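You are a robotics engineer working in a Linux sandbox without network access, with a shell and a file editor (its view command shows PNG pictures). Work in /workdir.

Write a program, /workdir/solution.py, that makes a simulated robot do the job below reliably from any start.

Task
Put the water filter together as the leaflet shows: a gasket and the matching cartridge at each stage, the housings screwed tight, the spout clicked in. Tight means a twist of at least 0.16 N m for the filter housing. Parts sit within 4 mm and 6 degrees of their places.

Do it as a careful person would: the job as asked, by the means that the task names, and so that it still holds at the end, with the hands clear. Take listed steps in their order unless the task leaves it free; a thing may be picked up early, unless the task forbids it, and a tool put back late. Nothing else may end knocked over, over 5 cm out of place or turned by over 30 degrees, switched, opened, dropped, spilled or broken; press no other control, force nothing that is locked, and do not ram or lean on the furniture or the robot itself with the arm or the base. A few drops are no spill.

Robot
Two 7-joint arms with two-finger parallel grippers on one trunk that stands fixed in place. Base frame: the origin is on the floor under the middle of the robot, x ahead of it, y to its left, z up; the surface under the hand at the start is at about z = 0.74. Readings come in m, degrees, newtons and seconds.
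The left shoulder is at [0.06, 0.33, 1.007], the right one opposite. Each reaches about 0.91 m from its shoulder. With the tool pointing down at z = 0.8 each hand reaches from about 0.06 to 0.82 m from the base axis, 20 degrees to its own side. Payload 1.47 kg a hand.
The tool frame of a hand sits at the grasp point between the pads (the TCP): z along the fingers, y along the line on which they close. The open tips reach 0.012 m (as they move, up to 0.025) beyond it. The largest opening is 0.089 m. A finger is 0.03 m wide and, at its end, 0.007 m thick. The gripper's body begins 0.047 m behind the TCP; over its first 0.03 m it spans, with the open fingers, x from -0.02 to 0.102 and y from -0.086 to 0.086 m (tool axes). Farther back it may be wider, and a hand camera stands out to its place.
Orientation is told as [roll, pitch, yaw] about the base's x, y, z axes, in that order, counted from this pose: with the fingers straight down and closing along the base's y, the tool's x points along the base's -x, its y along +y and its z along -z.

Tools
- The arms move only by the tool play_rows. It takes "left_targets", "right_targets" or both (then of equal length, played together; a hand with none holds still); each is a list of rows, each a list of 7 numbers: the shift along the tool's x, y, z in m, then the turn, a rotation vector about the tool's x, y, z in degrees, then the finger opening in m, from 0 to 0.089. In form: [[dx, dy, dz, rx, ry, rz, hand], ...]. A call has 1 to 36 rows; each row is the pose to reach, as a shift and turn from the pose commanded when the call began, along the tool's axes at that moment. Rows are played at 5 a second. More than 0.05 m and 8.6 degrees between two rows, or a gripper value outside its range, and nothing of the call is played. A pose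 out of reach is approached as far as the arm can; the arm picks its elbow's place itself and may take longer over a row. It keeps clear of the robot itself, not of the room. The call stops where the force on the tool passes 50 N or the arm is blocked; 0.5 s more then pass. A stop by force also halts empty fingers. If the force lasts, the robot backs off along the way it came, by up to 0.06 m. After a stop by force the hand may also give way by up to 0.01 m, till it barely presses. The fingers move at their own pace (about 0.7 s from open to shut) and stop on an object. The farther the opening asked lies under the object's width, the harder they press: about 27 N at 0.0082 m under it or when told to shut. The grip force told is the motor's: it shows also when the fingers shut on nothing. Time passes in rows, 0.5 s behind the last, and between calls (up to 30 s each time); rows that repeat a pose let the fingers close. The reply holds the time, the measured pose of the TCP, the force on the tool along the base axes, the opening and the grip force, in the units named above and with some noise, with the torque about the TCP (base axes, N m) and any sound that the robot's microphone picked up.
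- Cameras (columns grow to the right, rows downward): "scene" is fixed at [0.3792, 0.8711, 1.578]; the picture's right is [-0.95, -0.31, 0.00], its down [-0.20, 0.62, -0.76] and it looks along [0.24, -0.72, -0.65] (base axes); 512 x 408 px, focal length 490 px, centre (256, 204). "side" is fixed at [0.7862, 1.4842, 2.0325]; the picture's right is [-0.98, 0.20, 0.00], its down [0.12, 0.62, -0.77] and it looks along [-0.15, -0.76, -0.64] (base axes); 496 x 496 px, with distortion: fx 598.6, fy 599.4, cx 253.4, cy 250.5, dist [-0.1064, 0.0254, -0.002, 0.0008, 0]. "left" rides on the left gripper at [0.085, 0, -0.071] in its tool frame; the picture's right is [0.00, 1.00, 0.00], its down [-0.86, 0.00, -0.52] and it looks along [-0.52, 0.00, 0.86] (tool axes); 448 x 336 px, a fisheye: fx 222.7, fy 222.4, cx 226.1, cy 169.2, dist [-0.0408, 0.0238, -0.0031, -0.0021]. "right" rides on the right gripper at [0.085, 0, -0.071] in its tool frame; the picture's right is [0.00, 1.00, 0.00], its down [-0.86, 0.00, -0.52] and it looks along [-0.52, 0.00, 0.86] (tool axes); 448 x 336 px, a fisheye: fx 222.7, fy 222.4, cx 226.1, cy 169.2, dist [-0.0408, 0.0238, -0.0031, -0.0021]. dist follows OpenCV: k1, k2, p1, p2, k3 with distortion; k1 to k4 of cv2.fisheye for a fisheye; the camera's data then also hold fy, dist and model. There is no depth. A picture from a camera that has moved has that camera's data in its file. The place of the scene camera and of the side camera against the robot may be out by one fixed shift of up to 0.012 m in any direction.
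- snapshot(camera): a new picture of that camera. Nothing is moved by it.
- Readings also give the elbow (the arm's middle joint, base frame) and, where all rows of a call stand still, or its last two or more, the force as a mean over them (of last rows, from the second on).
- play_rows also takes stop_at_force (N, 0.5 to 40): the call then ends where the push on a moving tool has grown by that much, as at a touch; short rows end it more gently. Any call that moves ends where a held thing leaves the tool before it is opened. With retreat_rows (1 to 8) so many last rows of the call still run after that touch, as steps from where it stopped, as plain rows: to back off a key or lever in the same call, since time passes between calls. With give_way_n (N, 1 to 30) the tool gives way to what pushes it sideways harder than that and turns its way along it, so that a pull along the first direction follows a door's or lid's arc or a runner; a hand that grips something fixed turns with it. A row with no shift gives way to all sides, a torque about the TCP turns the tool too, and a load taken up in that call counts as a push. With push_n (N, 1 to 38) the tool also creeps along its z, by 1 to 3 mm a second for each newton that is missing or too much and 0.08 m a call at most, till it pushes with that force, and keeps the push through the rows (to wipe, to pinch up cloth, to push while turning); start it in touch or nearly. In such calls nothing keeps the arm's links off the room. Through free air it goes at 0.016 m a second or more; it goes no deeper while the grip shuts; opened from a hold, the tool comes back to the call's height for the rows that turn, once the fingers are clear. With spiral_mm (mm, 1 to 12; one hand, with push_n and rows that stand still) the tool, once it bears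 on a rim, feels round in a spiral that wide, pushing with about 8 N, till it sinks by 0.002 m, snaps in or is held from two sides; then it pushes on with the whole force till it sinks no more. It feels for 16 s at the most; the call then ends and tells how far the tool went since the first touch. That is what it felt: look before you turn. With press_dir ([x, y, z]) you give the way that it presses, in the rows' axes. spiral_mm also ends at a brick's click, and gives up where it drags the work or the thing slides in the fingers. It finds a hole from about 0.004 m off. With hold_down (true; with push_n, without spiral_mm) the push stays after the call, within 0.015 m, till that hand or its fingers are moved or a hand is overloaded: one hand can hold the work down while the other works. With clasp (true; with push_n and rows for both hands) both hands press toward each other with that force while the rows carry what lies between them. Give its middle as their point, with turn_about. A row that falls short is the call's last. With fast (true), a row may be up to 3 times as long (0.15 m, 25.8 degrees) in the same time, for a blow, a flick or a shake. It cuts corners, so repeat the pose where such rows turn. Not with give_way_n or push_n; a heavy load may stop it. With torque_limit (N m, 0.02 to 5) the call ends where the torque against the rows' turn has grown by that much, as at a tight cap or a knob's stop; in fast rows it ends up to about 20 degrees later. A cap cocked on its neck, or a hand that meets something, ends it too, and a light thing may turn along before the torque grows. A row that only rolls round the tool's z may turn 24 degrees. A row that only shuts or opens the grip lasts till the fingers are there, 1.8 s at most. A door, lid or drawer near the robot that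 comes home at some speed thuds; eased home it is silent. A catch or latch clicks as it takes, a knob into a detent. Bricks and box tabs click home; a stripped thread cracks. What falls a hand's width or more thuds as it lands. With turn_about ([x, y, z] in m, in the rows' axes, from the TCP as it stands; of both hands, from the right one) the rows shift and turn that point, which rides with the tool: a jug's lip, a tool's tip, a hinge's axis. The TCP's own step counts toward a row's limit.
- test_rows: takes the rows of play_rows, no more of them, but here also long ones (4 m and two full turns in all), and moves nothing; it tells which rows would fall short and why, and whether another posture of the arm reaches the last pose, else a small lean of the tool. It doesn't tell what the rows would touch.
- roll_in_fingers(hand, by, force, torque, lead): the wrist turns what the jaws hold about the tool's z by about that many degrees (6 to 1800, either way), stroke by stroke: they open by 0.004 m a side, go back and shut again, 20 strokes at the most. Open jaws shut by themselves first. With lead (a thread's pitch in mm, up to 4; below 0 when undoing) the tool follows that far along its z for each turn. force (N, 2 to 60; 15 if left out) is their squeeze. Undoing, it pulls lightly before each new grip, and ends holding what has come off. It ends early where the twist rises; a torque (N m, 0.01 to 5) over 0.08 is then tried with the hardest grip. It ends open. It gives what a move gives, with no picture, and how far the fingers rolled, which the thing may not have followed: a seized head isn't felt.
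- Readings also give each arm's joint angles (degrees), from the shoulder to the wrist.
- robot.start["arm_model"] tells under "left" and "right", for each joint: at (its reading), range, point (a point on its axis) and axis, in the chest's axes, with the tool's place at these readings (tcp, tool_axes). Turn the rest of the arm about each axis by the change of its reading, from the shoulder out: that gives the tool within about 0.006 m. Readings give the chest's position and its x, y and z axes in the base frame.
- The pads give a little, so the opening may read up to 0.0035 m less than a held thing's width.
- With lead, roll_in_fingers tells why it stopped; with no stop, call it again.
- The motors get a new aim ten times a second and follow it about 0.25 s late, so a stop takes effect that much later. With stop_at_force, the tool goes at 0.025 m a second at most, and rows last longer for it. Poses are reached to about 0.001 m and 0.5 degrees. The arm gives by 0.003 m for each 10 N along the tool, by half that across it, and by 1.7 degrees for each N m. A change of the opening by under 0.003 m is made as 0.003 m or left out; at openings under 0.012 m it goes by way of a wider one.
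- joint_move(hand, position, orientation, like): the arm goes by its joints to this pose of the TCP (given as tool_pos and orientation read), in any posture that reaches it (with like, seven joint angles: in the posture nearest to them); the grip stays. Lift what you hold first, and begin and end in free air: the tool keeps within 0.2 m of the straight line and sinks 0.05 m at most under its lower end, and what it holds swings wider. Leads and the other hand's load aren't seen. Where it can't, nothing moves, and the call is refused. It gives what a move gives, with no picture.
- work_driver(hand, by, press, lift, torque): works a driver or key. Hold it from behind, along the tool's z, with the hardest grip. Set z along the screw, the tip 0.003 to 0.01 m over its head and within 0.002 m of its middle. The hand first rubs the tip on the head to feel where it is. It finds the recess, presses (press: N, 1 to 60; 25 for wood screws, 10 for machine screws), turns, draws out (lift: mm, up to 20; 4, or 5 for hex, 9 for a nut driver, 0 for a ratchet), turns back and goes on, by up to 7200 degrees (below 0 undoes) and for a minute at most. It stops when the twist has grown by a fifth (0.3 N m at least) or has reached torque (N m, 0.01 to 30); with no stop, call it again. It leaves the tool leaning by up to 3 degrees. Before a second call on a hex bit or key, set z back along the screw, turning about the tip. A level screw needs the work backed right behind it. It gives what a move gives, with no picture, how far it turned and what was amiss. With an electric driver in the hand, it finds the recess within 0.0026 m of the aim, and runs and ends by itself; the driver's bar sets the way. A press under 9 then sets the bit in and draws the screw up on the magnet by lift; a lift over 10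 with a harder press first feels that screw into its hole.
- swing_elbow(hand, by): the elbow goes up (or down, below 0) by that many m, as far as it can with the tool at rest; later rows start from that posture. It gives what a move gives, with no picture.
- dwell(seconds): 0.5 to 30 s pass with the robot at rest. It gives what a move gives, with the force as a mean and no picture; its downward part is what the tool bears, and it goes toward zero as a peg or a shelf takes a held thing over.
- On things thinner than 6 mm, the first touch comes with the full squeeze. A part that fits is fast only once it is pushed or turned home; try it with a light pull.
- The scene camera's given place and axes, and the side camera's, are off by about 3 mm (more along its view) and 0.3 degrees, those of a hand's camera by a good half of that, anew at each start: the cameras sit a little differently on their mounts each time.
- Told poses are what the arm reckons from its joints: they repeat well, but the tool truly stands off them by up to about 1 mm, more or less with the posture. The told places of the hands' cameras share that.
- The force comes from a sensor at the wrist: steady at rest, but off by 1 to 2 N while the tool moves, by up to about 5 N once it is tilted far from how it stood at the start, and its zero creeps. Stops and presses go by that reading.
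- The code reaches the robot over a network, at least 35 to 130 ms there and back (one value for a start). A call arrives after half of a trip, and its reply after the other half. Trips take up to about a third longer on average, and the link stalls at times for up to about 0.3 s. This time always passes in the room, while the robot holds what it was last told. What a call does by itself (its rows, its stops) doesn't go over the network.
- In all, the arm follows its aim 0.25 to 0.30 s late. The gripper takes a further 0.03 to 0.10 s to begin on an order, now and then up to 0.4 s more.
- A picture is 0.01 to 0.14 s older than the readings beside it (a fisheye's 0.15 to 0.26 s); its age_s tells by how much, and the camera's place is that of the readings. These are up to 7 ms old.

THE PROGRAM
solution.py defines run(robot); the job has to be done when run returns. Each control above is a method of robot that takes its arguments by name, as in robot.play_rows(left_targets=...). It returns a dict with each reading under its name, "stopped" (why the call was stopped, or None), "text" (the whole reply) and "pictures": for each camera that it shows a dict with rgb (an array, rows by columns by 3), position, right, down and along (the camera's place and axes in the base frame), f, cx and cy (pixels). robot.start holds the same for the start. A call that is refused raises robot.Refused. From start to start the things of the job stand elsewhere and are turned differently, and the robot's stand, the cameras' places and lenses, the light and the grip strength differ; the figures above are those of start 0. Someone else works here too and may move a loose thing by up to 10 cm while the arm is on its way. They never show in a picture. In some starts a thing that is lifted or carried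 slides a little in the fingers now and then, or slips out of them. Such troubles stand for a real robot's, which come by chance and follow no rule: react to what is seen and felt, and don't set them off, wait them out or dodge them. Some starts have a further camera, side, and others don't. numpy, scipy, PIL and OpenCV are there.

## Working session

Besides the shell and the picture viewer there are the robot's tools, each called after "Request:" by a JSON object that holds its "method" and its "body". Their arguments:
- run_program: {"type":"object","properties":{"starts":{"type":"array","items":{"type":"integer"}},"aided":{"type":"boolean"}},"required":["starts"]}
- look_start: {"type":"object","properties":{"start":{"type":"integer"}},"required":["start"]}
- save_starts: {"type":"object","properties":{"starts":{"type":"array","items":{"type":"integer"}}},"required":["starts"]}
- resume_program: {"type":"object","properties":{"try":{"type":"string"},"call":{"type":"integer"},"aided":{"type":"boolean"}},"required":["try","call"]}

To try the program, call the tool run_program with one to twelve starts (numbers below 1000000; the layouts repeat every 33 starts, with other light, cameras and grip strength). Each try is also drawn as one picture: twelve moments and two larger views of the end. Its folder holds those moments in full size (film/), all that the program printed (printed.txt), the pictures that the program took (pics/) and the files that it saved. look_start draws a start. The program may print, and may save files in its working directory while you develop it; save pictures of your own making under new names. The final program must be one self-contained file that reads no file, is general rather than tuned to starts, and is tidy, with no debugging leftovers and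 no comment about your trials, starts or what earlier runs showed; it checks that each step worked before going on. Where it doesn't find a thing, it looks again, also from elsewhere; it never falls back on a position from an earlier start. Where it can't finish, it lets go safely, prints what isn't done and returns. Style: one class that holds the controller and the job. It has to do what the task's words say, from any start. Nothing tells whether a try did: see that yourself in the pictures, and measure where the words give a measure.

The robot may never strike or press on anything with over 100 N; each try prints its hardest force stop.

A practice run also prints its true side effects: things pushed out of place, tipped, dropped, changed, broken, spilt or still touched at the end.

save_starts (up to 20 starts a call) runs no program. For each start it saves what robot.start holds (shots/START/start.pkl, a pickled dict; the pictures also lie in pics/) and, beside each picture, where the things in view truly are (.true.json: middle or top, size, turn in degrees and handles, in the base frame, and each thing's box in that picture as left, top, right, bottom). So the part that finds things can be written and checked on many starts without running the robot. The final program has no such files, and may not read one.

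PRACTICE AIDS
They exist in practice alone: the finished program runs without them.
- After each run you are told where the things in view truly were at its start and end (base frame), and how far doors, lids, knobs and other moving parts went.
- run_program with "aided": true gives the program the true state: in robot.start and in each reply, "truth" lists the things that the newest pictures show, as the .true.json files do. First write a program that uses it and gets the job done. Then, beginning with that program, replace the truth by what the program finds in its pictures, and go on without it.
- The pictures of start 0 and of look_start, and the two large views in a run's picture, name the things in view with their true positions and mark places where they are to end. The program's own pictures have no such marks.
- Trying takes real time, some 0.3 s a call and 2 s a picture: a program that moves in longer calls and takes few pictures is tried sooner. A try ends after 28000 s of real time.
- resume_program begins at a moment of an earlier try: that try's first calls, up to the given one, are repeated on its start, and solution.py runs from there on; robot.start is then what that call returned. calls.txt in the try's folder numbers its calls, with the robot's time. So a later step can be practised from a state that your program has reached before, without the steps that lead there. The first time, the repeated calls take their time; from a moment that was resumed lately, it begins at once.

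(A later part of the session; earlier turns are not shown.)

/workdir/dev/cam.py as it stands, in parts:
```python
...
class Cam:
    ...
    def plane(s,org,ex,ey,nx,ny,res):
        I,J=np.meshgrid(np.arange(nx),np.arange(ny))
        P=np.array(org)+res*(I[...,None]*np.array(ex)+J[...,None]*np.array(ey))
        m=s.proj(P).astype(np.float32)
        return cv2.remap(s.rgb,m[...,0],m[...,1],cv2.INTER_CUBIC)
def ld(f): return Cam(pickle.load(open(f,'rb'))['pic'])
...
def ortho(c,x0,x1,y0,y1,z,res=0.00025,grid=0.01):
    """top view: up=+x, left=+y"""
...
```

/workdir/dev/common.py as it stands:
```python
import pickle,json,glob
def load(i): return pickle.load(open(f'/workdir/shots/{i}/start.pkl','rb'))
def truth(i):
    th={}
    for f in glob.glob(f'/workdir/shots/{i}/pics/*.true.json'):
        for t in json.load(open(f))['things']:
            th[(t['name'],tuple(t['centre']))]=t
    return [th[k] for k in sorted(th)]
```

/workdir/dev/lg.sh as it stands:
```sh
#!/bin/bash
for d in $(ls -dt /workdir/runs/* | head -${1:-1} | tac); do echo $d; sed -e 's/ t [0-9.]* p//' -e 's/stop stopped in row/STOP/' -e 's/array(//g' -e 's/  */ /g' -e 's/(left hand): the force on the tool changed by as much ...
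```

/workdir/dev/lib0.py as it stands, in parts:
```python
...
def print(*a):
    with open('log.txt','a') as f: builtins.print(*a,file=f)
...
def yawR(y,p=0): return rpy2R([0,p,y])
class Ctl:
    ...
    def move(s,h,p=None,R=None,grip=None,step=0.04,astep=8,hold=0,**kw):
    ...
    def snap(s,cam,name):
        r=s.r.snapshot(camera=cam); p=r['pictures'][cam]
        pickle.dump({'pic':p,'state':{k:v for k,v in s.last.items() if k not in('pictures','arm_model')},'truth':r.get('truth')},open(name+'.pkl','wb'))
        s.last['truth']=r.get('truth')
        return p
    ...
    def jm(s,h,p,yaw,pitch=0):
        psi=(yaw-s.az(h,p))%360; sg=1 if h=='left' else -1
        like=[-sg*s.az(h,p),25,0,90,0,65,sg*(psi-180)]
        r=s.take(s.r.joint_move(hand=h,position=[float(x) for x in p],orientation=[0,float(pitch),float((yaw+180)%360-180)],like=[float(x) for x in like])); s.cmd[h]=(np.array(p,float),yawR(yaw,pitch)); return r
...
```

```bash
cd /workdir; dev/lg.sh 1 230
```

```text
/workdir/runs/017_start0
([0.616, -0.145, 0.881], -90.0, 1) r [0.6328, -0.1451, 0.9583] [0.0, -0.2, 0.0] F [-0.1, -0.4, -0.5] T [0.01, 0.01, 0.01] gap 0.0088 26.8 stop 
([0.616, -0.145, 0.879], -90.0, 1) r [0.6324, -0.1452, 0.9571] [0.0, -0.1, 0.0] F [-0.1, -0.2, -1.0] T [-0.03, 0.0, -0.01] gap 0.0088 26.9 stop 
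([0.616, -0.145, 0.879], -90.0, 1) r [0.6329, -0.1453, 0.9565] [0.0, 0.0, 0.0] F [-0.8, -0.2, -0.6] T [-0.02, 0.08, -0.01] gap 0.0088 26.8 stop 
([0.616, -0.145, 0.877], -90.0, 1) r [0.6328, -0.1452, 0.9551] [0.0, -0.1, 0.0] F [-0.1, -0.2, -0.8] T [0.02, -0.01, -0.01] gap 0.0088 27.5 stop 
([0.616, -0.145, 0.876], -90.0, 1) r [0.6329, -0.1455, 0.9537] [0.0, -0.1, 0.0] F [0.0, -0.1, -0.6] T [0.0, 0.01, -0.01] gap 0.0088 27.2 stop 
([0.616, -0.145, 0.876], -90.0, 1) r [0.6329, -0.1455, 0.9539] [0.0, -0.1, 0.0] F [-0.2, 0.0, -0.5] T [-0.03, 0.0, 0.0] gap 0.0088 26.8 stop 
([0.616, -0.145, 0.875], -90.0, 1) r [0.6327, -0.1452, 0.9527] [0.0, -0.2, 0.0] F [-0.1, 0.0, -0.7] T [-0.02, 0.0, -0.01] gap 0.0088 27.0 stop 
([0.616, -0.146, 0.874], -90.0, 1) r [0.6328, -0.1456, 0.9511] [0.0, -0.1, 0.0] F [-0.1, 0.0, -0.7] T [-0.01, 0.0, -0.01] gap 0.0088 27.0 stop 
([0.616, -0.146, 0.872], -90.0, 1) r [0.6326, -0.1455, 0.9502] [0.0, -0.2, 0.0] F [-0.1, 0.0, -0.6] T [0.0, -0.01, 0.01] gap 0.0088 27.2 stop 
([0.616, -0.146, 0.871], -90.0, 1) r [0.6328, -0.1454, 0.9488] [0.0, -0.2, 0.0] F [-0.1, -0.1, -0.7] T [-0.01, 0.0, 0.0] gap 0.0088 26.8 stop 
([0.616, -0.146, 0.871], -90.0, 1) r [0.6328, -0.1455, 0.9488] [0.1, -0.2, 0.0] F [-0.2, -0.1, -0.6] T [0.0, -0.02, 0.01] gap 0.0088 26.1 stop 
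([0.616, -0.146, 0.87], -90.0, 1) r [0.6326, -0.1454, 0.9475] [0.0, -0.2, 0.0] F [-0.2, -0.1, -0.7] T [0.0, -0.02, 0.02] gap 0.0088 26.9 stop 
([0.616, -0.146, 0.869], -90.0, 1) r [0.6328, -0.1457, 0.9463] [0.0, -0.2, 0.0] F [-0.2, -0.2, -0.6] T [0.02, -0.03, 0.0] gap 0.0088 26.7 stop 
([0.616, -0.146, 0.868], -90.0, 1) r [0.6328, -0.1458, 0.9459] [0.0, -0.2, 0.0] F [-0.3, -0.2, 1.4] T [0.02, -0.03, 0.01] gap 0.0088 26.8 stop 
([0.616, -0.146, 0.868], -90.0, 1) r [0.6328, -0.1458, 0.9459] [0.1, -0.2, 0.0] F [-0.5, -0.3, 2.6] T [0.03, -0.06, 0.01] gap 0.0088 26.8 stop 
([0.616, -0.146, 0.868], -90.0, 1) r [0.6329, -0.1457, 0.9458] [0.0, -0.2, 0.0] F [-1.0, -0.4, 5.6] T [-0.02, 0.05, 0.01] gap 0.0088 27.1 stop 
([0.616, -0.146, 0.868], -90.0, 1) r [0.6329, -0.1457, 0.9458] [0.0, -0.2, 0.0] F [-0.7, -0.5, 5.5] T [0.01, 0.07, 0.01] gap 0.0088 26.7 stop 
([0.616, -0.146, 0.868], -90.0, 1) r [0.633, -0.1458, 0.9458] [0.1, -0.1, 0.0] F [-1.3, -0.2, 7.2] T [0.01, 0.11, 0.0] gap 0.0088 27.3 stop 
([0.616, -0.145, 0.868], -90.0, 1) r [0.633, -0.1455, 0.9458] [0.0, -0.2, 0.0] F [-1.5, -0.7, 8.6] T [-0.03, 0.13, 0.0] gap 0.0088 27.1 stop 
([0.616, -0.146, 0.868], -90.0, 1) r [0.6333, -0.1455, 0.9459] [0.1, -0.2, 0.0] F [-1.6, -0.4, 10.1] T [-0.01, 0.14, 0.0] gap 0.0088 27.3 stop 
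([0.617, -0.145, 0.868], -90.0, 0) r [0.6338, -0.1451, 0.9459] [0.0, -0.3, 0.0] F [-1.7, -0.6, 11.2] T [-0.03, 0.1, 0.0] gap 0.0088 26.6 stop 
([0.617, -0.146, 0.868], -90.0, 0) r [0.634, -0.1454, 0.9455] [0.1, -0.5, 0.0] F [-1.5, -0.6, 12.5] T [-0.02, 0.07, -0.01] gap 0.0088 27.0 stop 
push ([0.617, -0.146, 0.867], -90.0, 0) r [0.6344, -0.146, 0.9446] [0.2, -0.9, 0.0] F [-4.7, -2.3, 19.7] T [0.0, 0.0, 0.04] gap 0.0088 26.6 stop ['heard: snap']
([0.617, -0.146, 0.867], -90.0, 0) r [0.6343, -0.146, 0.9446] [0.2, -0.9, 0.0] F [-4.3, -2.3, 18.2] T [0.0, -0.04, 0.03] gap 0.0088 26.6 stop 
([0.617, -0.146, 0.867], -90.0, 0) r [0.6343, -0.146, 0.9446] [0.2, -0.9, 0.0] F [-3.2, -2.2, 15.3] T [0.02, -0.13, 0.03] gap 0.0088 26.3 stop 
([0.617, -0.146, 0.867], -90.0, 0) r [0.6344, -0.146, 0.9446] [0.2, -0.9, 0.0] F [-3.1, -1.3, 13.8] T [0.04, -0.17, 0.0] gap 0.0088 26.6 stop 
([0.617, -0.146, 0.867], -90.0, 0) r [0.6343, -0.146, 0.9446] [0.2, -0.9, 0.0] F [-1.9, -2.2, 12.1] T [0.04, -0.19, 0.04] gap 0.0088 26.4 stop 
([0.617, -0.146, 0.867], -90.0, 0) r [0.6344, -0.146, 0.9446] [0.2, -0.9, 0.0] F [-1.8, -1.2, 10.5] T [0.03, -0.21, 0.01] gap 0.0088 26.7 stop 
([0.617, -0.146, 0.867], -90.0, 0) r [0.6343, -0.146, 0.9446] [0.2, -0.9, 0.0] F [-0.8, -2.1, 9.0] T [0.04, -0.23, 0.05] gap 0.0088 26.7 stop 
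([0.617, -0.146, 0.867], -90.0, 0) r [0.6343, -0.146, 0.9446] [0.1, -0.9, 0.0] F [0.6, -2.1, 6.0] T [0.05, -0.27, 0.05] gap 0.0088 26.5 stop 
([0.617, -0.146, 0.867], -90.0, 0) r [0.6343, -0.146, 0.9446] [0.1, -0.8, 0.0] F [0.8, -1.0, 4.5] T [0.05, -0.28, 0.05] gap 0.0088 26.6 stop 
[([0.617, -0.146, 0.867], -90.0, 0)]
```

```bash
cd /workdir; cat > /tmp/a.py <<'E'
import sys; sys.path.insert(0,'dev')
from common import *
import numpy as np, cv2
S=1400
tiles=[]
for i in range(33):
    T=truth(i)
    im=np.full((int(0.30*S),int(0.46*S),3),255,np.uint8)
    tr=[t for t in T if t['name']=='parts tray' and t['size'][2]>0.03]
    by=[t for t in T if 'base' in t['name']][0]['centre'][1]
    f=lambda x,y:(int((by-0.12-y)*S),int((0.87-x)*S))
    def rect(t,col,th=1):
        a=np.radians(t['yaw']); u=np.array([np.cos(a),np.sin(a)]); v=np.array([-u[1],u[0]]); c=np.array(t['centre'][:2])
        cv2.polylines(im,[np.array([f(*(c+u*sx*t['size'][0]/2+v*sy*t['size'][1]/2)) for sx,sy in((1,1),(1,-1),(-1,-1),(-1,1))])],True,col,th)
    for t in T:
        if t['name']=='parts tray': rect(t,(0,150,0))
        if 'base' in t['name']: rect(t,(100,100,100))
        if 'spout' in t['name']: rect(t,(255,0,0),2)
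        if 'housing' in t['name']:
            if t['tilt']<20: cv2.circle(im,f(*t['centre'][:2]),int(0.029*S),(0,0,0),2)
            else: rect(t,(0,0,255),2); print(i,t)
    for r in (0.70,0.75,0.80):
        cv2.circle(im,f(0.06,-0.33),int(r*S),(200,200,0),1)
    cv2.putText(im,f'{i} by {by}',(5,25),0,0.9,(0,0,0),2)
    cv2.rectangle(im,(0,0),im.shape[1::-1],(0,0,0),2)
    tiles.append(cv2.resize(im,None,fx=0.5,fy=0.5,interpolation=cv2.INTER_AREA))
while len(tiles)%6: tiles.append(tiles[0]*0)
cv2.imwrite('view/v1.png',np.vstack([np.hstack(tiles[k:k+6]) for k in range(0,len(tiles),6)]))
E
python /tmp/a.py | cut -c1-200; python - <<'E'
import pickle,numpy as np
np.set_printoptions(precision=4,suppress=True)
s=pickle.load(open('/workdir/shots/0/start.pkl','rb'))
print(s['arm_model']['right'])
E
```

```text
1 {'name': 'filter housing', 'centre': [0.714, -0.245, 0.773], 'size': [0.058, 0.058, 0.121], 'yaw': 3.0, 'tilt': 90, 'foot_top_z': [0.743, 0.802], 'box': [-8, 212, 20, 250]}
2 {'name': 'filter housing', 'centre': [0.758, -0.235, 0.773], 'size': [0.058, 0.058, 0.121], 'yaw': -96.0, 'tilt': 90, 'foot_top_z': [0.743, 0.802], 'box': [27, 212, 66, 242]}
3 {'name': 'filter housing', 'centre': [0.675, -0.325, 0.773], 'size': [0.058, 0.058, 0.121], 'yaw': -100.0, 'tilt': 90, 'foot_top_z': [0.743, 0.802], 'box': [-17, 216, 5, 240]}
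4 {'name': 'filter housing', 'centre': [0.711, -0.371, 0.773], 'size': [0.058, 0.058, 0.121], 'yaw': 172.0, 'tilt': 90, 'foot_top_z': [0.743, 0.802], 'box': [-17, 216, 3, 249]}
5 {'name': 'filter housing', 'centre': [0.708, -0.434, 0.773], 'size': [0.058, 0.058, 0.121], 'yaw': -15.0, 'tilt': 89, 'foot_top_z': [0.743, 0.802], 'box': [-3, 192, 25, 235]}
{'at': [22.48, -3.88, 2.7, 116.73, 0.26, 67.14, -154.88], 'range': [[-175.0, 175.0], [-116.0, 118.0], [-175.0, 175.0], [-3.0, 181.0], [-175.0, 175.0], [-95.0, 178.0], [-175.0, 175.0]], 'point': [[0.06, -0.33, 0.0], [0.06, -0.33, 0.0], [0.0417, -0.3376, 0.2923], [0.0891, -0.3153, 0.2959], [0.402, -0.1684, 0.2343], [0.402, -0.1684, 0.2343], [0.4708, -0.1361, 0.1373]], 'axis': [[0.0, 0.0, 1.0], [-0.3823, 0.924, 0.0], [-0.0626, -0.0259, 0.9977], [-0.4254, 0.905, -0.0032], [0.8345, 0.3909, -0.3884], [-0.4238, 0.9058, 0.0009], [-0.0003, 0.0009, -1.0]], 'slides': [False, False, False, False, False, False, False], 'tcp': [0.4708, -0.136, -0.0125], 'tool_axes': [[-1.0, 0.0008, 0.0003], [0.0008, 1.0, 0.0009], [-0.0003, 0.0009, -1.0]]}Traceback (most recent call last):
  File "/tmp/a.py", line 10, in <module>
    by=[t for t in T if 'base' in t['name']][0]['centre'][1]
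       ~~~~~~~~~~~~~~~~~~~~~~~~~~~~~~~~~~~~~^^^
IndexError: list index out of range
```

View /workdir/view/v1.png

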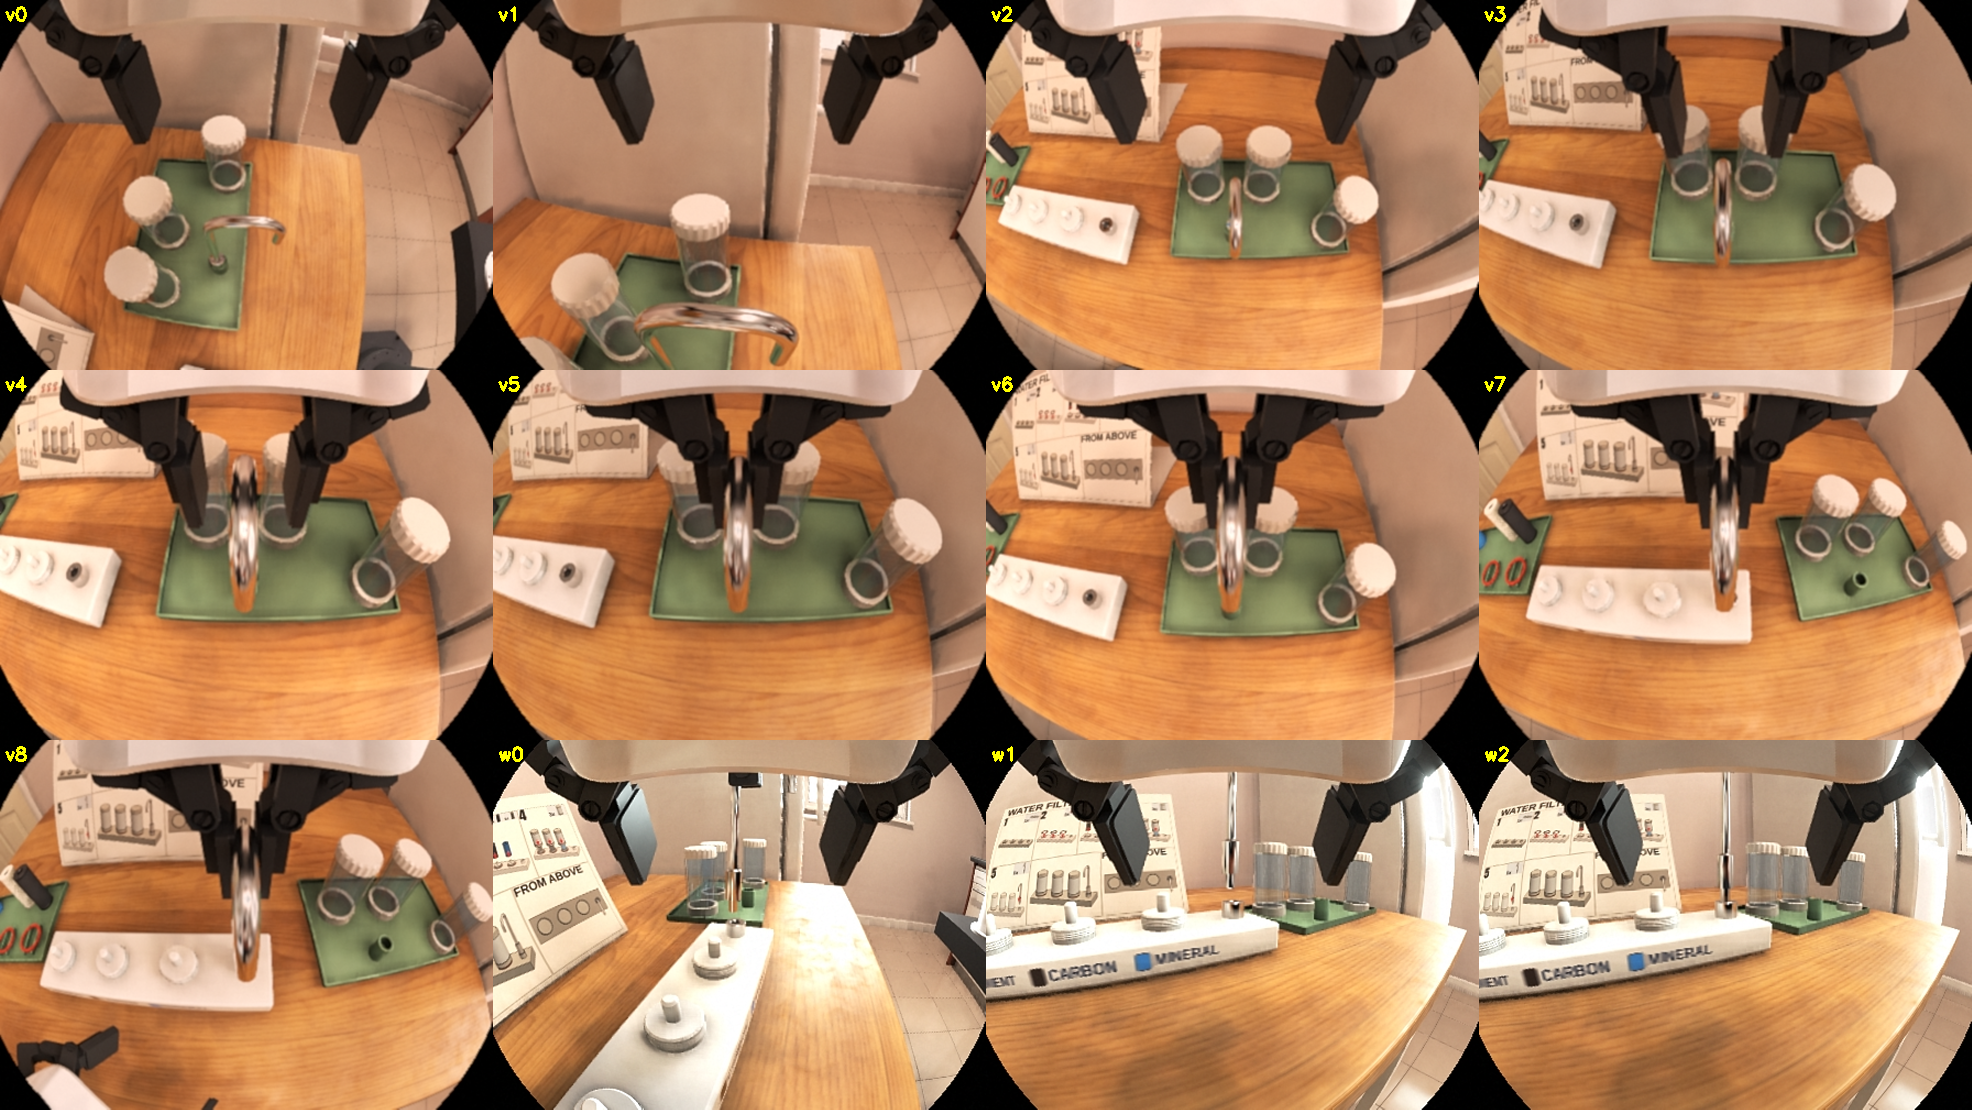

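```bash
cd /workdir; cat > /tmp/b.py <<'E'
import sys; sys.path.insert(0,'dev')
from common import *
from cam import *
for i in range(33):
    s=load(i); T=truth(i)
    b=[t for t in T if 'base' in t['name']]
    print(i,s['left_tool_pos'],s['left_orientation'][2],s['left_joint angles'][6],s['right_tool_pos'],s['right_orientation'][2],s['right_joint angles'][6],s['chest position'][2],b and (b[0]['centre'],b[0]['yaw']),len(T),'side' in s['pictures'])
ims=[]
for n in ('v0','v1','v2'):
    c=ld(f'runs/016_start0/{n}.pkl'); print(c.o)
    im=ortho(c,0.35,1.15,-0.95,-0.35,0.74,0.0012,0.05); ims.append(im)
cv2.imwrite('view/v2.png',np.hstack(ims))
E
python /tmp/b.py
```

```text
0 [0.3393, 0.6173, 1.0152] 0.0 134.9 [0.4709, -0.1361, 0.9945] 0.0 -154.9 1.0071 ([0.645, -0.012, 0.772], -90.0) 12 True
1 [0.3249, 0.6299, 1.02] 0.1 135.9 [0.4529, -0.0958, 1.0177] -0.1 -149.1 1.0071 ([0.645, -0.012, 0.772], -90.0) 11 True
2 [0.4425, 0.3094, 1.028] -0.1 -161.0 [0.3871, -0.0587, 1.0578] 0.0 -140.8 1.007 ([0.645, 0.088, 0.772], -90.0) 12 True
3 [0.2915, 0.6561, 1.0026] 0.0 136.9 [0.4593, -0.0546, 1.0227] 0.0 -145.9 1.0072 ([0.645, 0.088, 0.772], -90.0) 12 True
4 [0.2926, 0.656, 1.0016] 0.0 125.1 [0.3898, -0.0433, 1.0795] -0.1 -139.5 1.0071 ([0.645, 0.088, 0.772], -90.0) 11 True
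5 [0.4389, 0.2643, 1.015] -0.1 -146.8 [0.4392, -0.1456, 1.0093] -0.1 -141.7 1.0071 ([0.645, -0.012, 0.772], -90.0) 13 True
6 [0.3366, 0.6195, 1.0857] 0.1 133.9 [0.3791, -0.1001, 1.0665] 0.0 -140.0 1.007 ([0.645, -0.012, 0.772], -90.0) 11 True
7 [0.3355, 0.6204, 1.0358] 0.0 131.7 [0.373, -0.118, 1.086] 0.1 -138.6 1.007 ([0.645, -0.012, 0.772], -90.0) 11 True
8 [0.29, 0.6583, 1.0702] 0.2 136.2 [0.4032, -0.5362, 1.0563] 0.1 144.7 1.0071 [] 10 True
9 [0.4817, 0.3449, 1.0176] 0.2 -160.3 [0.3879, -0.5599, 1.1234] 0.0 143.8 1.007 ([0.645, 0.038, 0.772], -90.0) 12 True
10 [0.3328, 0.6235, 1.0714] 0.1 131.2 [0.372, -0.5808, 1.0341] 0.0 140.3 1.0071 [] 10 True
11 [0.3086, 0.6439, 1.0804] 0.0 136.8 [0.3911, -0.5556, 1.1425] 0.0 142.4 1.0069 [] 10 True
12 [0.3516, 0.604, 1.0029] -0.1 137.5 [0.4379, -0.15, 1.0439] -0.1 -141.3 1.007 ([0.645, -0.062, 0.772], -90.0) 11 True
13 [0.3339, 0.622, 1.0946] 0.0 131.4 [0.4466, -0.1225, 1.0398] 0.0 -150.1 1.0071 ([0.645, -0.012, 0.772], -90.0) 12 True
14 [0.3346, 0.6213, 1.0373] -0.1 131.4 [0.3701, -0.5836, 1.0105] 0.0 138.7 1.007 [] 10 True
15 [0.2937, 0.6552, 1.1005] 0.0 133.3 [0.4009, -0.5401, 1.1233] 0.0 143.1 1.0072 [] 10 True
16 [0.394, 0.2439, 1.0846] 0.2 -158.0 [0.3879, -0.5602, 1.0643] 0.0 142.3 1.007 [] 10 True
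17 [0.4934, 0.2039, 0.9935] 0.1 -139.8 [0.3283, -0.6278, 1.0453] 0.1 130.1 1.0071 ([0.645, -0.112, 0.772], -90.0) 12 True
18 [0.4467, 0.6717, 1.0408] 0.0 137.2 [0.3454, -0.6111, 0.9934] -0.1 130.2 1.0072 [] 10 True
19 [0.3163, 0.6374, 1.0601] 0.1 129.7 [0.4524, -0.0982, 1.0249] 0.1 -149.7 1.007 ([0.645, 0.038, 0.772], -90.0) 12 True
20 [0.4601, 0.1952, 0.9967] 0.1 -157.7 [0.4821, -0.1168, 1.0036] -0.1 -153.1 1.0071 ([0.645, -0.012, 0.772], -90.0) 13 True
21 [0.3377, 0.6186, 1.0781] 0.1 132.2 [0.4402, -0.1428, 1.0358] 0.0 -141.9 1.007 ([0.645, -0.012, 0.772], -90.0) 12 True
22 [0.3364, 0.6194, 1.0576] 0.1 131.9 [0.3683, -0.5862, 1.0985] 0.0 139.5 1.0071 [] 10 True
23 [0.412, 0.2116, 1.0548] 0.1 -155.7 [0.3661, -0.5884, 0.9924] 0.0 140.6 1.007 ([0.645, -0.012, 0.772], -90.0) 12 True
24 [0.3261, 0.6293, 1.0051] 0.1 138.1 [0.3776, -0.5742, 1.0517] 0.0 140.2 1.0068 [] 10 True
25 [0.4211, 0.1915, 1.0305] 0.1 -154.4 [0.4379, -0.1509, 1.066] 0.0 -140.2 1.0069 ([0.645, -0.012, 0.772], -90.0) 12 True
26 [0.341, 0.6154, 1.0215] 0.0 132.7 [0.3725, -0.1215, 1.0781] 0.0 -138.4 1.007 ([0.645, -0.012, 0.772], -90.0) 11 True
27 [0.3308, 0.6244, 1.0508] 0.0 130.8 [0.3728, -0.5796, 1.0839] -0.1 140.7 1.0069 [] 10 True
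28 [0.3343, 0.622, 1.0415] 0.0 131.3 [0.3706, -0.5832, 1.0052] 0.1 138.8 1.007 [] 10 True
29 [0.4623, 0.2678, 1.0211] 0.0 -145.9 [0.4446, -0.1278, 1.0046] 0.1 -150.0 1.0071 ([0.645, -0.012, 0.772], -90.0) 13 True
30 [0.4497, 0.2879, 1.0295] 0.1 -151.1 [0.4299, -0.1708, 1.029] 0.0 -139.9 1.007 ([0.645, -0.012, 0.772], -90.0) 12 True
31 [0.4614, 0.6547, 1.0294] 0.1 139.8 [0.3327, -0.6232, 1.0629] 0.0 136.7 1.007 [] 10 True
32 [0.4424, 0.6767, 0.9961] 0.1 137.5 [0.3491, -0.607, 1.0358] 0.1 137.0 1.007 [] 10 True
[ 0.6235 -0.2649  1.0896]
[ 0.6193 -0.2917  0.9979]
[ 0.553  -0.3376  1.0902]
```

View /workdir/view/v2.png

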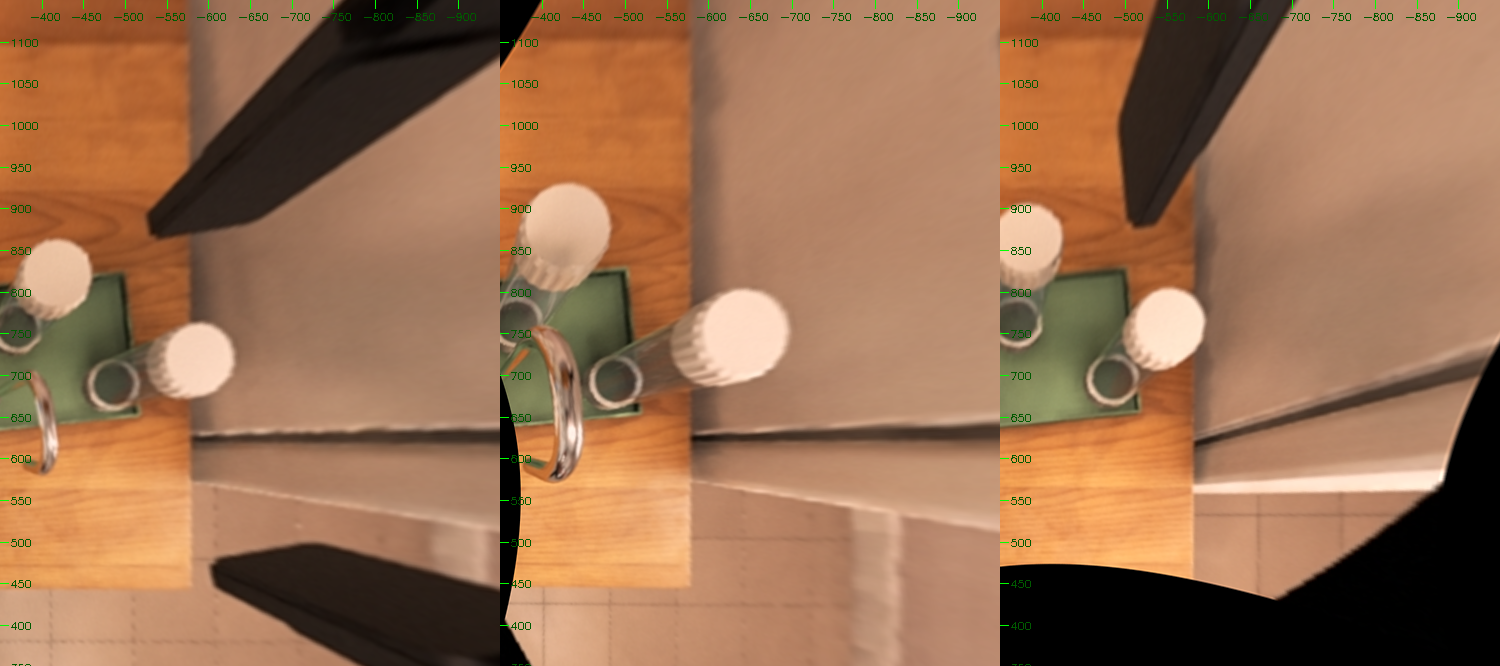

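```bash
cd /workdir; python - <<'E'
import cv2,numpy as np
ims=[]
for i in range(33):
    for h in ('left','right'):
        if h=='left' or i%2==0:
            im=cv2.imread(f'shots/{i}/pics/000_{h}.png')[::-1,::-1]
            im=cv2.resize(im,None,fx=0.55,fy=0.55,interpolation=cv2.INTER_AREA).copy(); cv2.putText(im,f'{i}{h[0]}',(3,14),0,0.5,(0,255,255),1); ims.append(im)
ims=ims[:48]
cv2.imwrite('view/v1.png',np.vstack([np.hstack(ims[k:k+8]) for k in range(0,48,8)]))
E
```

```text
(no output)
```

View /workdir/view/v1.png

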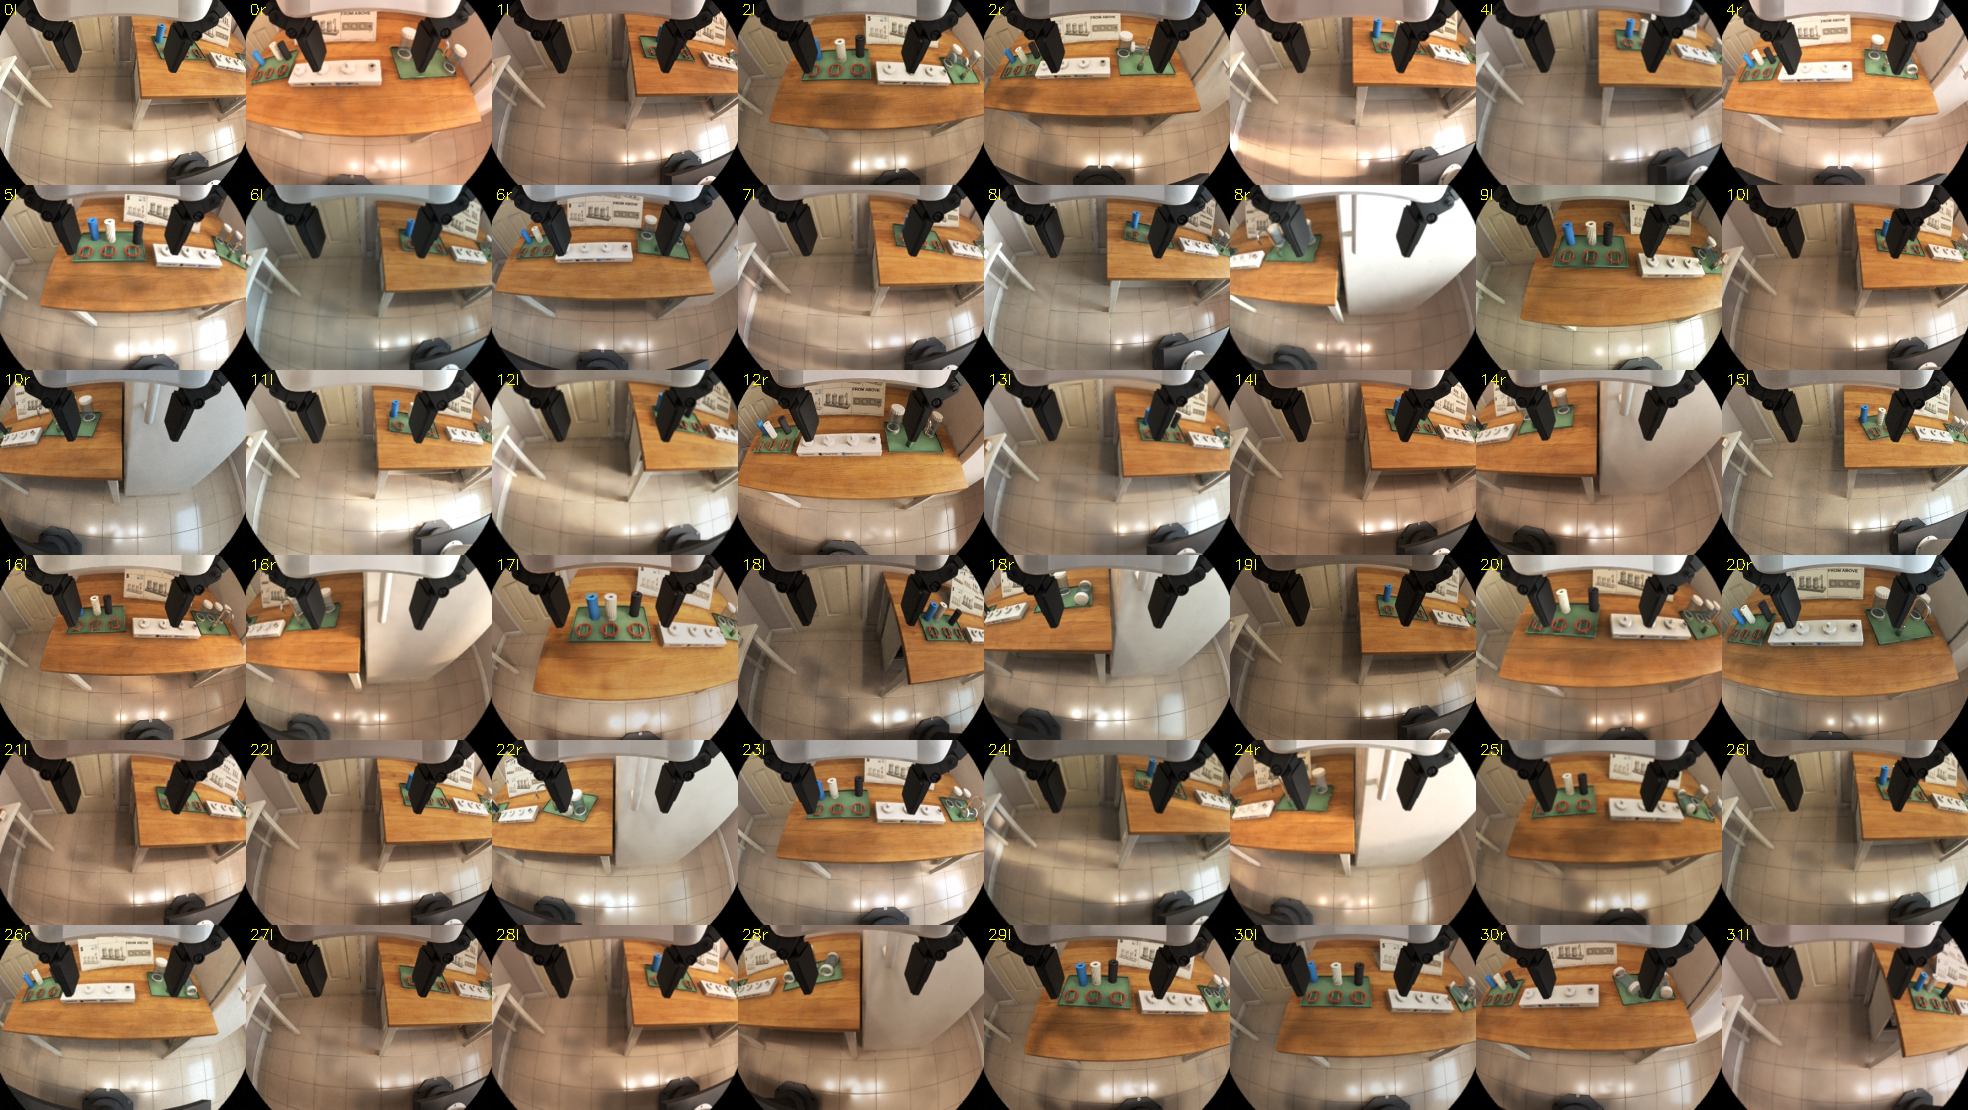

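```bash
cd /workdir; cat > dev/exp12.py <<'E'
def run(robot):
    c=Ctl(robot); h='right'
    c.move(h,[0.5,-0.12,1.0],yawR(0))
    c.jm('left',[0.5,0.14,1.08],-90,-80); c.snap('left','s0')
    c.move(h,R=yawR(-90)); c.snap('left','s1')
    c.move(h,grip=0.066,hold=2); c.snap('left','s2')
    c.move(h,grip=0.04,hold=2); c.snap('left','s3')
    c.move(h,R=yawR(-179)); c.move(h,R=yawR(-270)); c.snap('left','s4')
    c.move(h,grip=0.089,hold=2); c.snap('left','s5')
    c.snap('scene','sc'); c.snap('side','sd')
E
cat dev/lib0.py dev/exp12.py > solution.py
```

```text
(no output)
```

Request:
{"method": "run_program", "body": {"starts": [0], "aided": true}}

```text
start 0: the program ran to its end; ended at 19 s after 16 calls; force stops 0; side effects: none; picture: runs/018_start0/film.png
truly, at the start (base frame, m): rubber gasket middle [0.667, 0.41, 0.755], turned -85.0 degrees; sediment cartridge middle [0.775, 0.302, 0.791], turned 160.0 degrees; rubber gasket middle [0.675, 0.322, 0.755], turned -85.0 degrees; carbon cartridge middle [0.767, 0.243, 0.791], turned -85.0 degrees; rubber gasket middle [0.684, 0.235, 0.755], turned -85.0 degrees; mineral cartridge middle [0.756, 0.437, 0.791], turned -18.0 degrees; filter housing middle [0.745, -0.277, 0.804], turned -84.0 degrees; filter housing middle [0.754, -0.364, 0.804], turned -84.0 degrees; filter housing middle [0.689, -0.474, 0.804], turned -34.0 degrees; gooseneck spout middle [0.64, -0.332, 0.837], turned -84.0 degrees; filter base middle [0.645, -0.012, 0.772], turned -90.0 degrees; parts tray middle [0.724, -0.367, 0.759], turned -84.0 degrees
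truly, at the end (base frame, m): rubber gasket middle [0.667, 0.41, 0.755], turned -85.0 degrees; sediment cartridge middle [0.775, 0.302, 0.791], turned 160.0 degrees; rubber gasket middle [0.675, 0.322, 0.755], turned -85.0 degrees; carbon cartridge middle [0.767, 0.243, 0.791], turned -85.0 degrees; rubber gasket middle [0.684, 0.235, 0.755], turned -85.0 degrees; mineral cartridge middle [0.756, 0.437, 0.791], turned -18.0 degrees; filter housing middle [0.745, -0.277, 0.804], turned -84.0 degrees; filter housing middle [0.754, -0.364, 0.804], turned -84.0 degrees; filter housing middle [0.689, -0.474, 0.804], turned -34.0 degrees; gooseneck spout middle [0.64, -0.332, 0.837], turned -84.0 degrees; filter base middle [0.645, -0.012, 0.772], turned -90.0 degrees; parts tray middle [0.724, -0.367, 0.759], turned -84.0 degrees; parts tray middle [0.717, 0.326, 0.746], turned -85.0 degrees
```

```bash
cd /workdir; cat > /tmp/a.py <<'E'
import sys,glob; sys.path.insert(0,'dev')
from cam import *
d=sorted(glob.glob('runs/*'))[-1]
ims=[]
for n in range(6):
    c=ld(f'{d}/s{n}.pkl'); st=pickle.load(open(f'{d}/s{n}.pkl','rb'))['state']; P=np.array(st['right_tool_pos']); print(P,st['right_orientation'],c.o)
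    res=0.0005; W=0.28;Hh=0.30
    im=c.plane(P+[W/2,0,0.26],[-1,0,0],[0,0,-1],int(W/res),int(Hh/res),res)[:,:,::-1].copy()
    for z in range(-40,261,20):
        j=int((0.26-z/1000)/res); cv2.line(im,(0,j),(600,j),(0,160,0)); cv2.putText(im,str(z),(2,j-2),0,0.4,(0,255,255))
    for k in range(-140,141,20):
        i=int((W/2+k/1000)/res); cv2.line(im,(i,0),(i,600),(0,160,0)); cv2.putText(im,str(k),(i,595),0,0.4,(0,255,255))
    ims.append(im)
cv2.imwrite('view/v2.png',np.vstack([np.hstack(ims[:3]),np.hstack(ims[3:])]))
E
python /tmp/a.py
```

```text
[ 0.5    -0.1195  0.9999] [0.0, 0.0, -0.1] [0.4996 0.2254 1.0093]
[ 0.5002 -0.1194  1.    ] [-0.1, 0.0, -90.0] [0.4994 0.2253 1.0091]
[ 0.5002 -0.1195  1.    ] [-0.1, 0.0, -90.1] [0.4994 0.2253 1.0091]
[ 0.5001 -0.1195  1.    ] [-0.1, 0.0, -90.1] [0.4994 0.2253 1.0091]
[ 0.5002 -0.1199  0.9998] [-0.1, -0.2, 90.0] [0.4994 0.2253 1.0091]
[ 0.5002 -0.1199  0.9998] [-0.1, -0.2, 90.1] [0.4994 0.2253 1.0091]
```

View /workdir/view/v2.png

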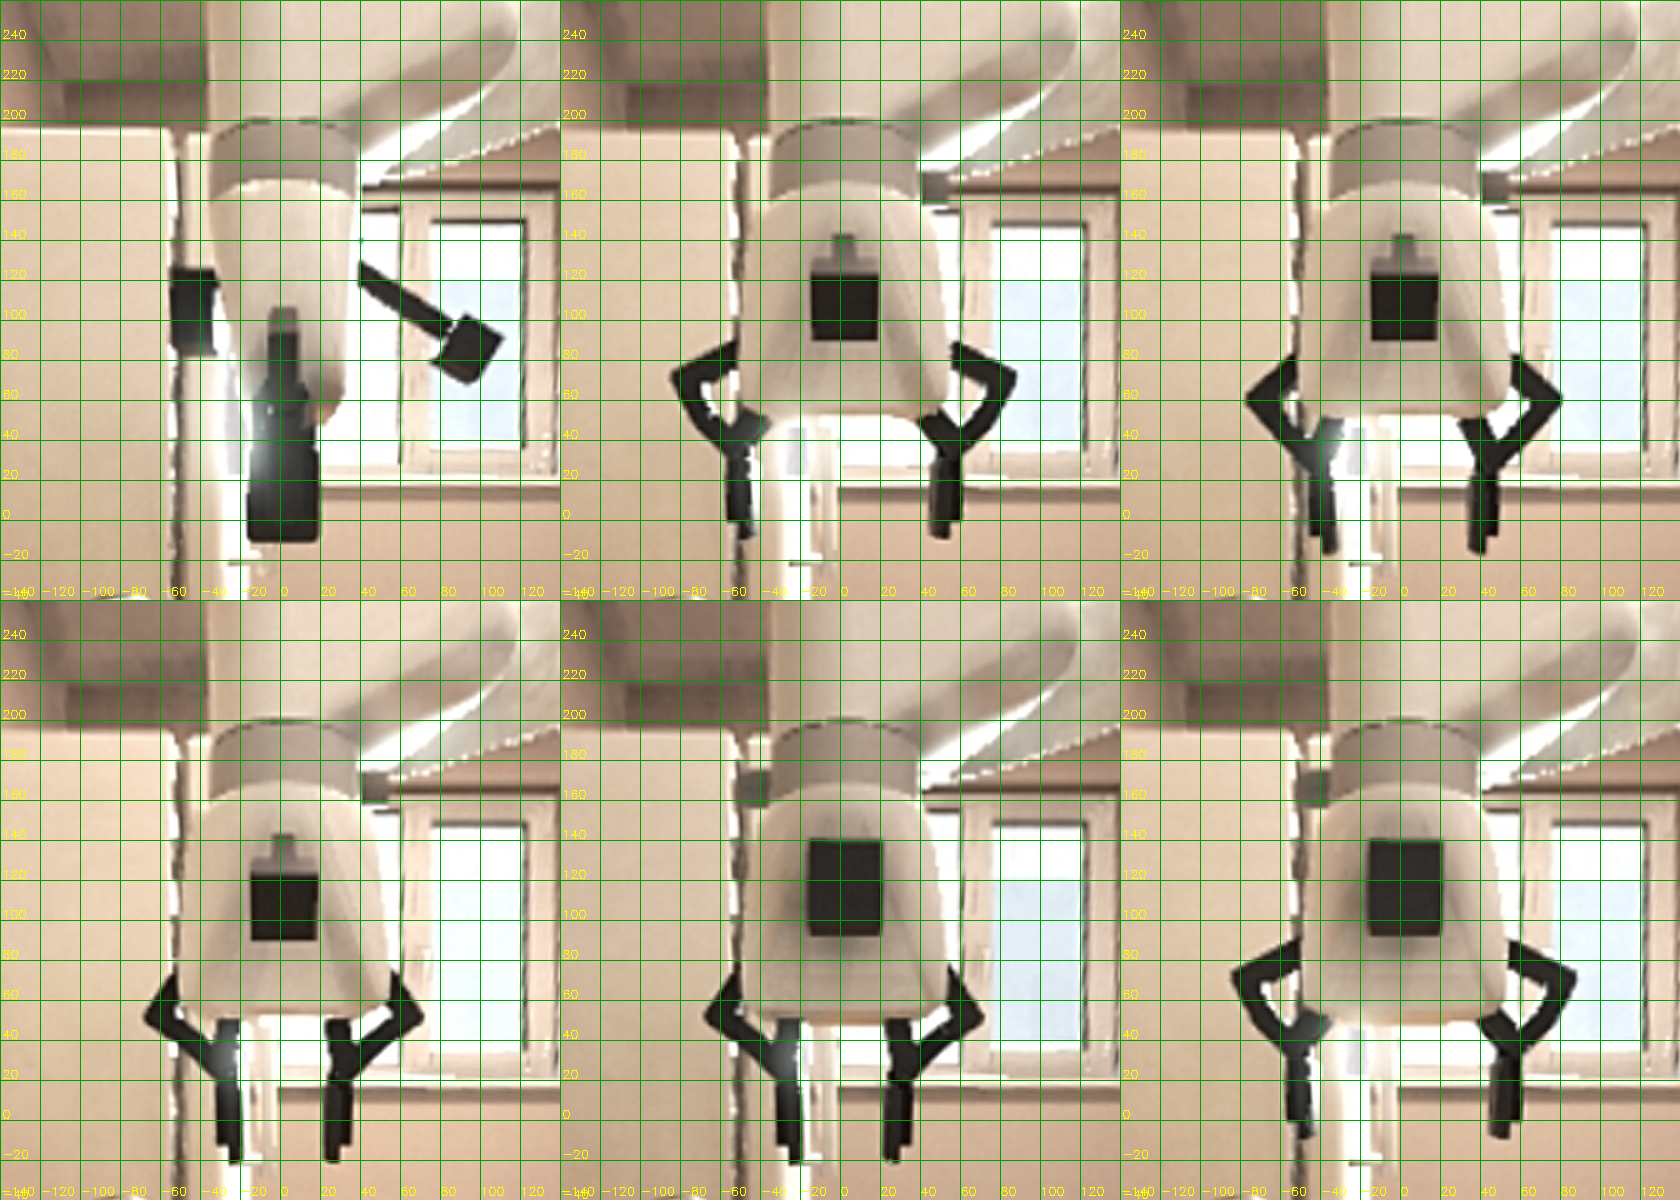

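```bash
cd /workdir; df -h . | tail -1; du -sh runs/012_start0 runs/012_start0/*; ls runs/012_start0/pics | head -30; cat runs/012_start0/pics/$(ls runs/012_start0/pics | grep json | tail -1) | head -c 1200; python - <<'E'
import pickle
d=pickle.load(open('/workdir/runs/012_start0/h2.pkl','rb'))
print({k:v for k,v in d['pic'].items() if k!='rgb'}); print(d['truth'][:3])
E
```

```text
/dev/vda        252G  1.8G   80G   3% /
12M	runs/012_start0
000_left.json
000_left.png
000_right.json
000_right.png
000_scene.json
000_scene.png
000_side.json
000_side.png
014_left.json
014_left.png
023_left.json
023_left.png
029_left.json
029_left.png
034_right.json
034_right.png
038_right.json
038_right.png
042_right.json
042_right.png
045_right.json
045_right.png
047_right.json
047_right.png
066_right.json
066_right.png
{"position": [0.6021, -0.1444, 0.9607], "right": [-0.8663, 0.4995, -0.0002], "down": [0.4274, 0.7414, 0.5174], "along": [0.2586, 0.4482, -0.8557], "f": 222.7, "cx": 226.1, "cy": 169.2, "fy": 222.4, "dist": [-0.0408, 0.0238, -0.0031, -0.0021], "model": "fisheye", "age_s": 0.234}{'position': array([ 0.5651, -0.0404,  1.0794]), 'right': array([ 0.3401,  0.9404, -0.002 ]), 'down': array([ 0.8056, -0.2902,  0.5164]), 'along': array([ 0.485 , -0.1772, -0.8563]), 'f': 222.7, 'cx': 226.1, 'cy': 169.2, 'fy': 222.4, 'dist': array([-0.0408,  0.0238, -0.0031, -0.0021]), 'model': 'fisheye', 'age_s': 0.23}
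[{'name': 'rubber gasket', 'centre': [0.667, 0.41, 0.755], 'size': [0.055, 0.055, 0.004], 'yaw': -85.0, 'tilt': 0, 'foot_top_z': [0.753, 0.757]}, {'name': 'sediment cartridge', 'centre': [0.775, 0.302, 0.791], 'size': [0.035, 0.035, 0.095], 'yaw': 160.0, 'tilt': 0, 'foot_top_z': [0.744, 0.839]}, {'name': 'rubber gasket', 'centre': [0.675, 0.322, 0.755], 'size': [0.055, 0.055, 0.004], 'yaw': -85.0, 'tilt': 0, 'foot_top_z': [0.753, 0.757]}]
```

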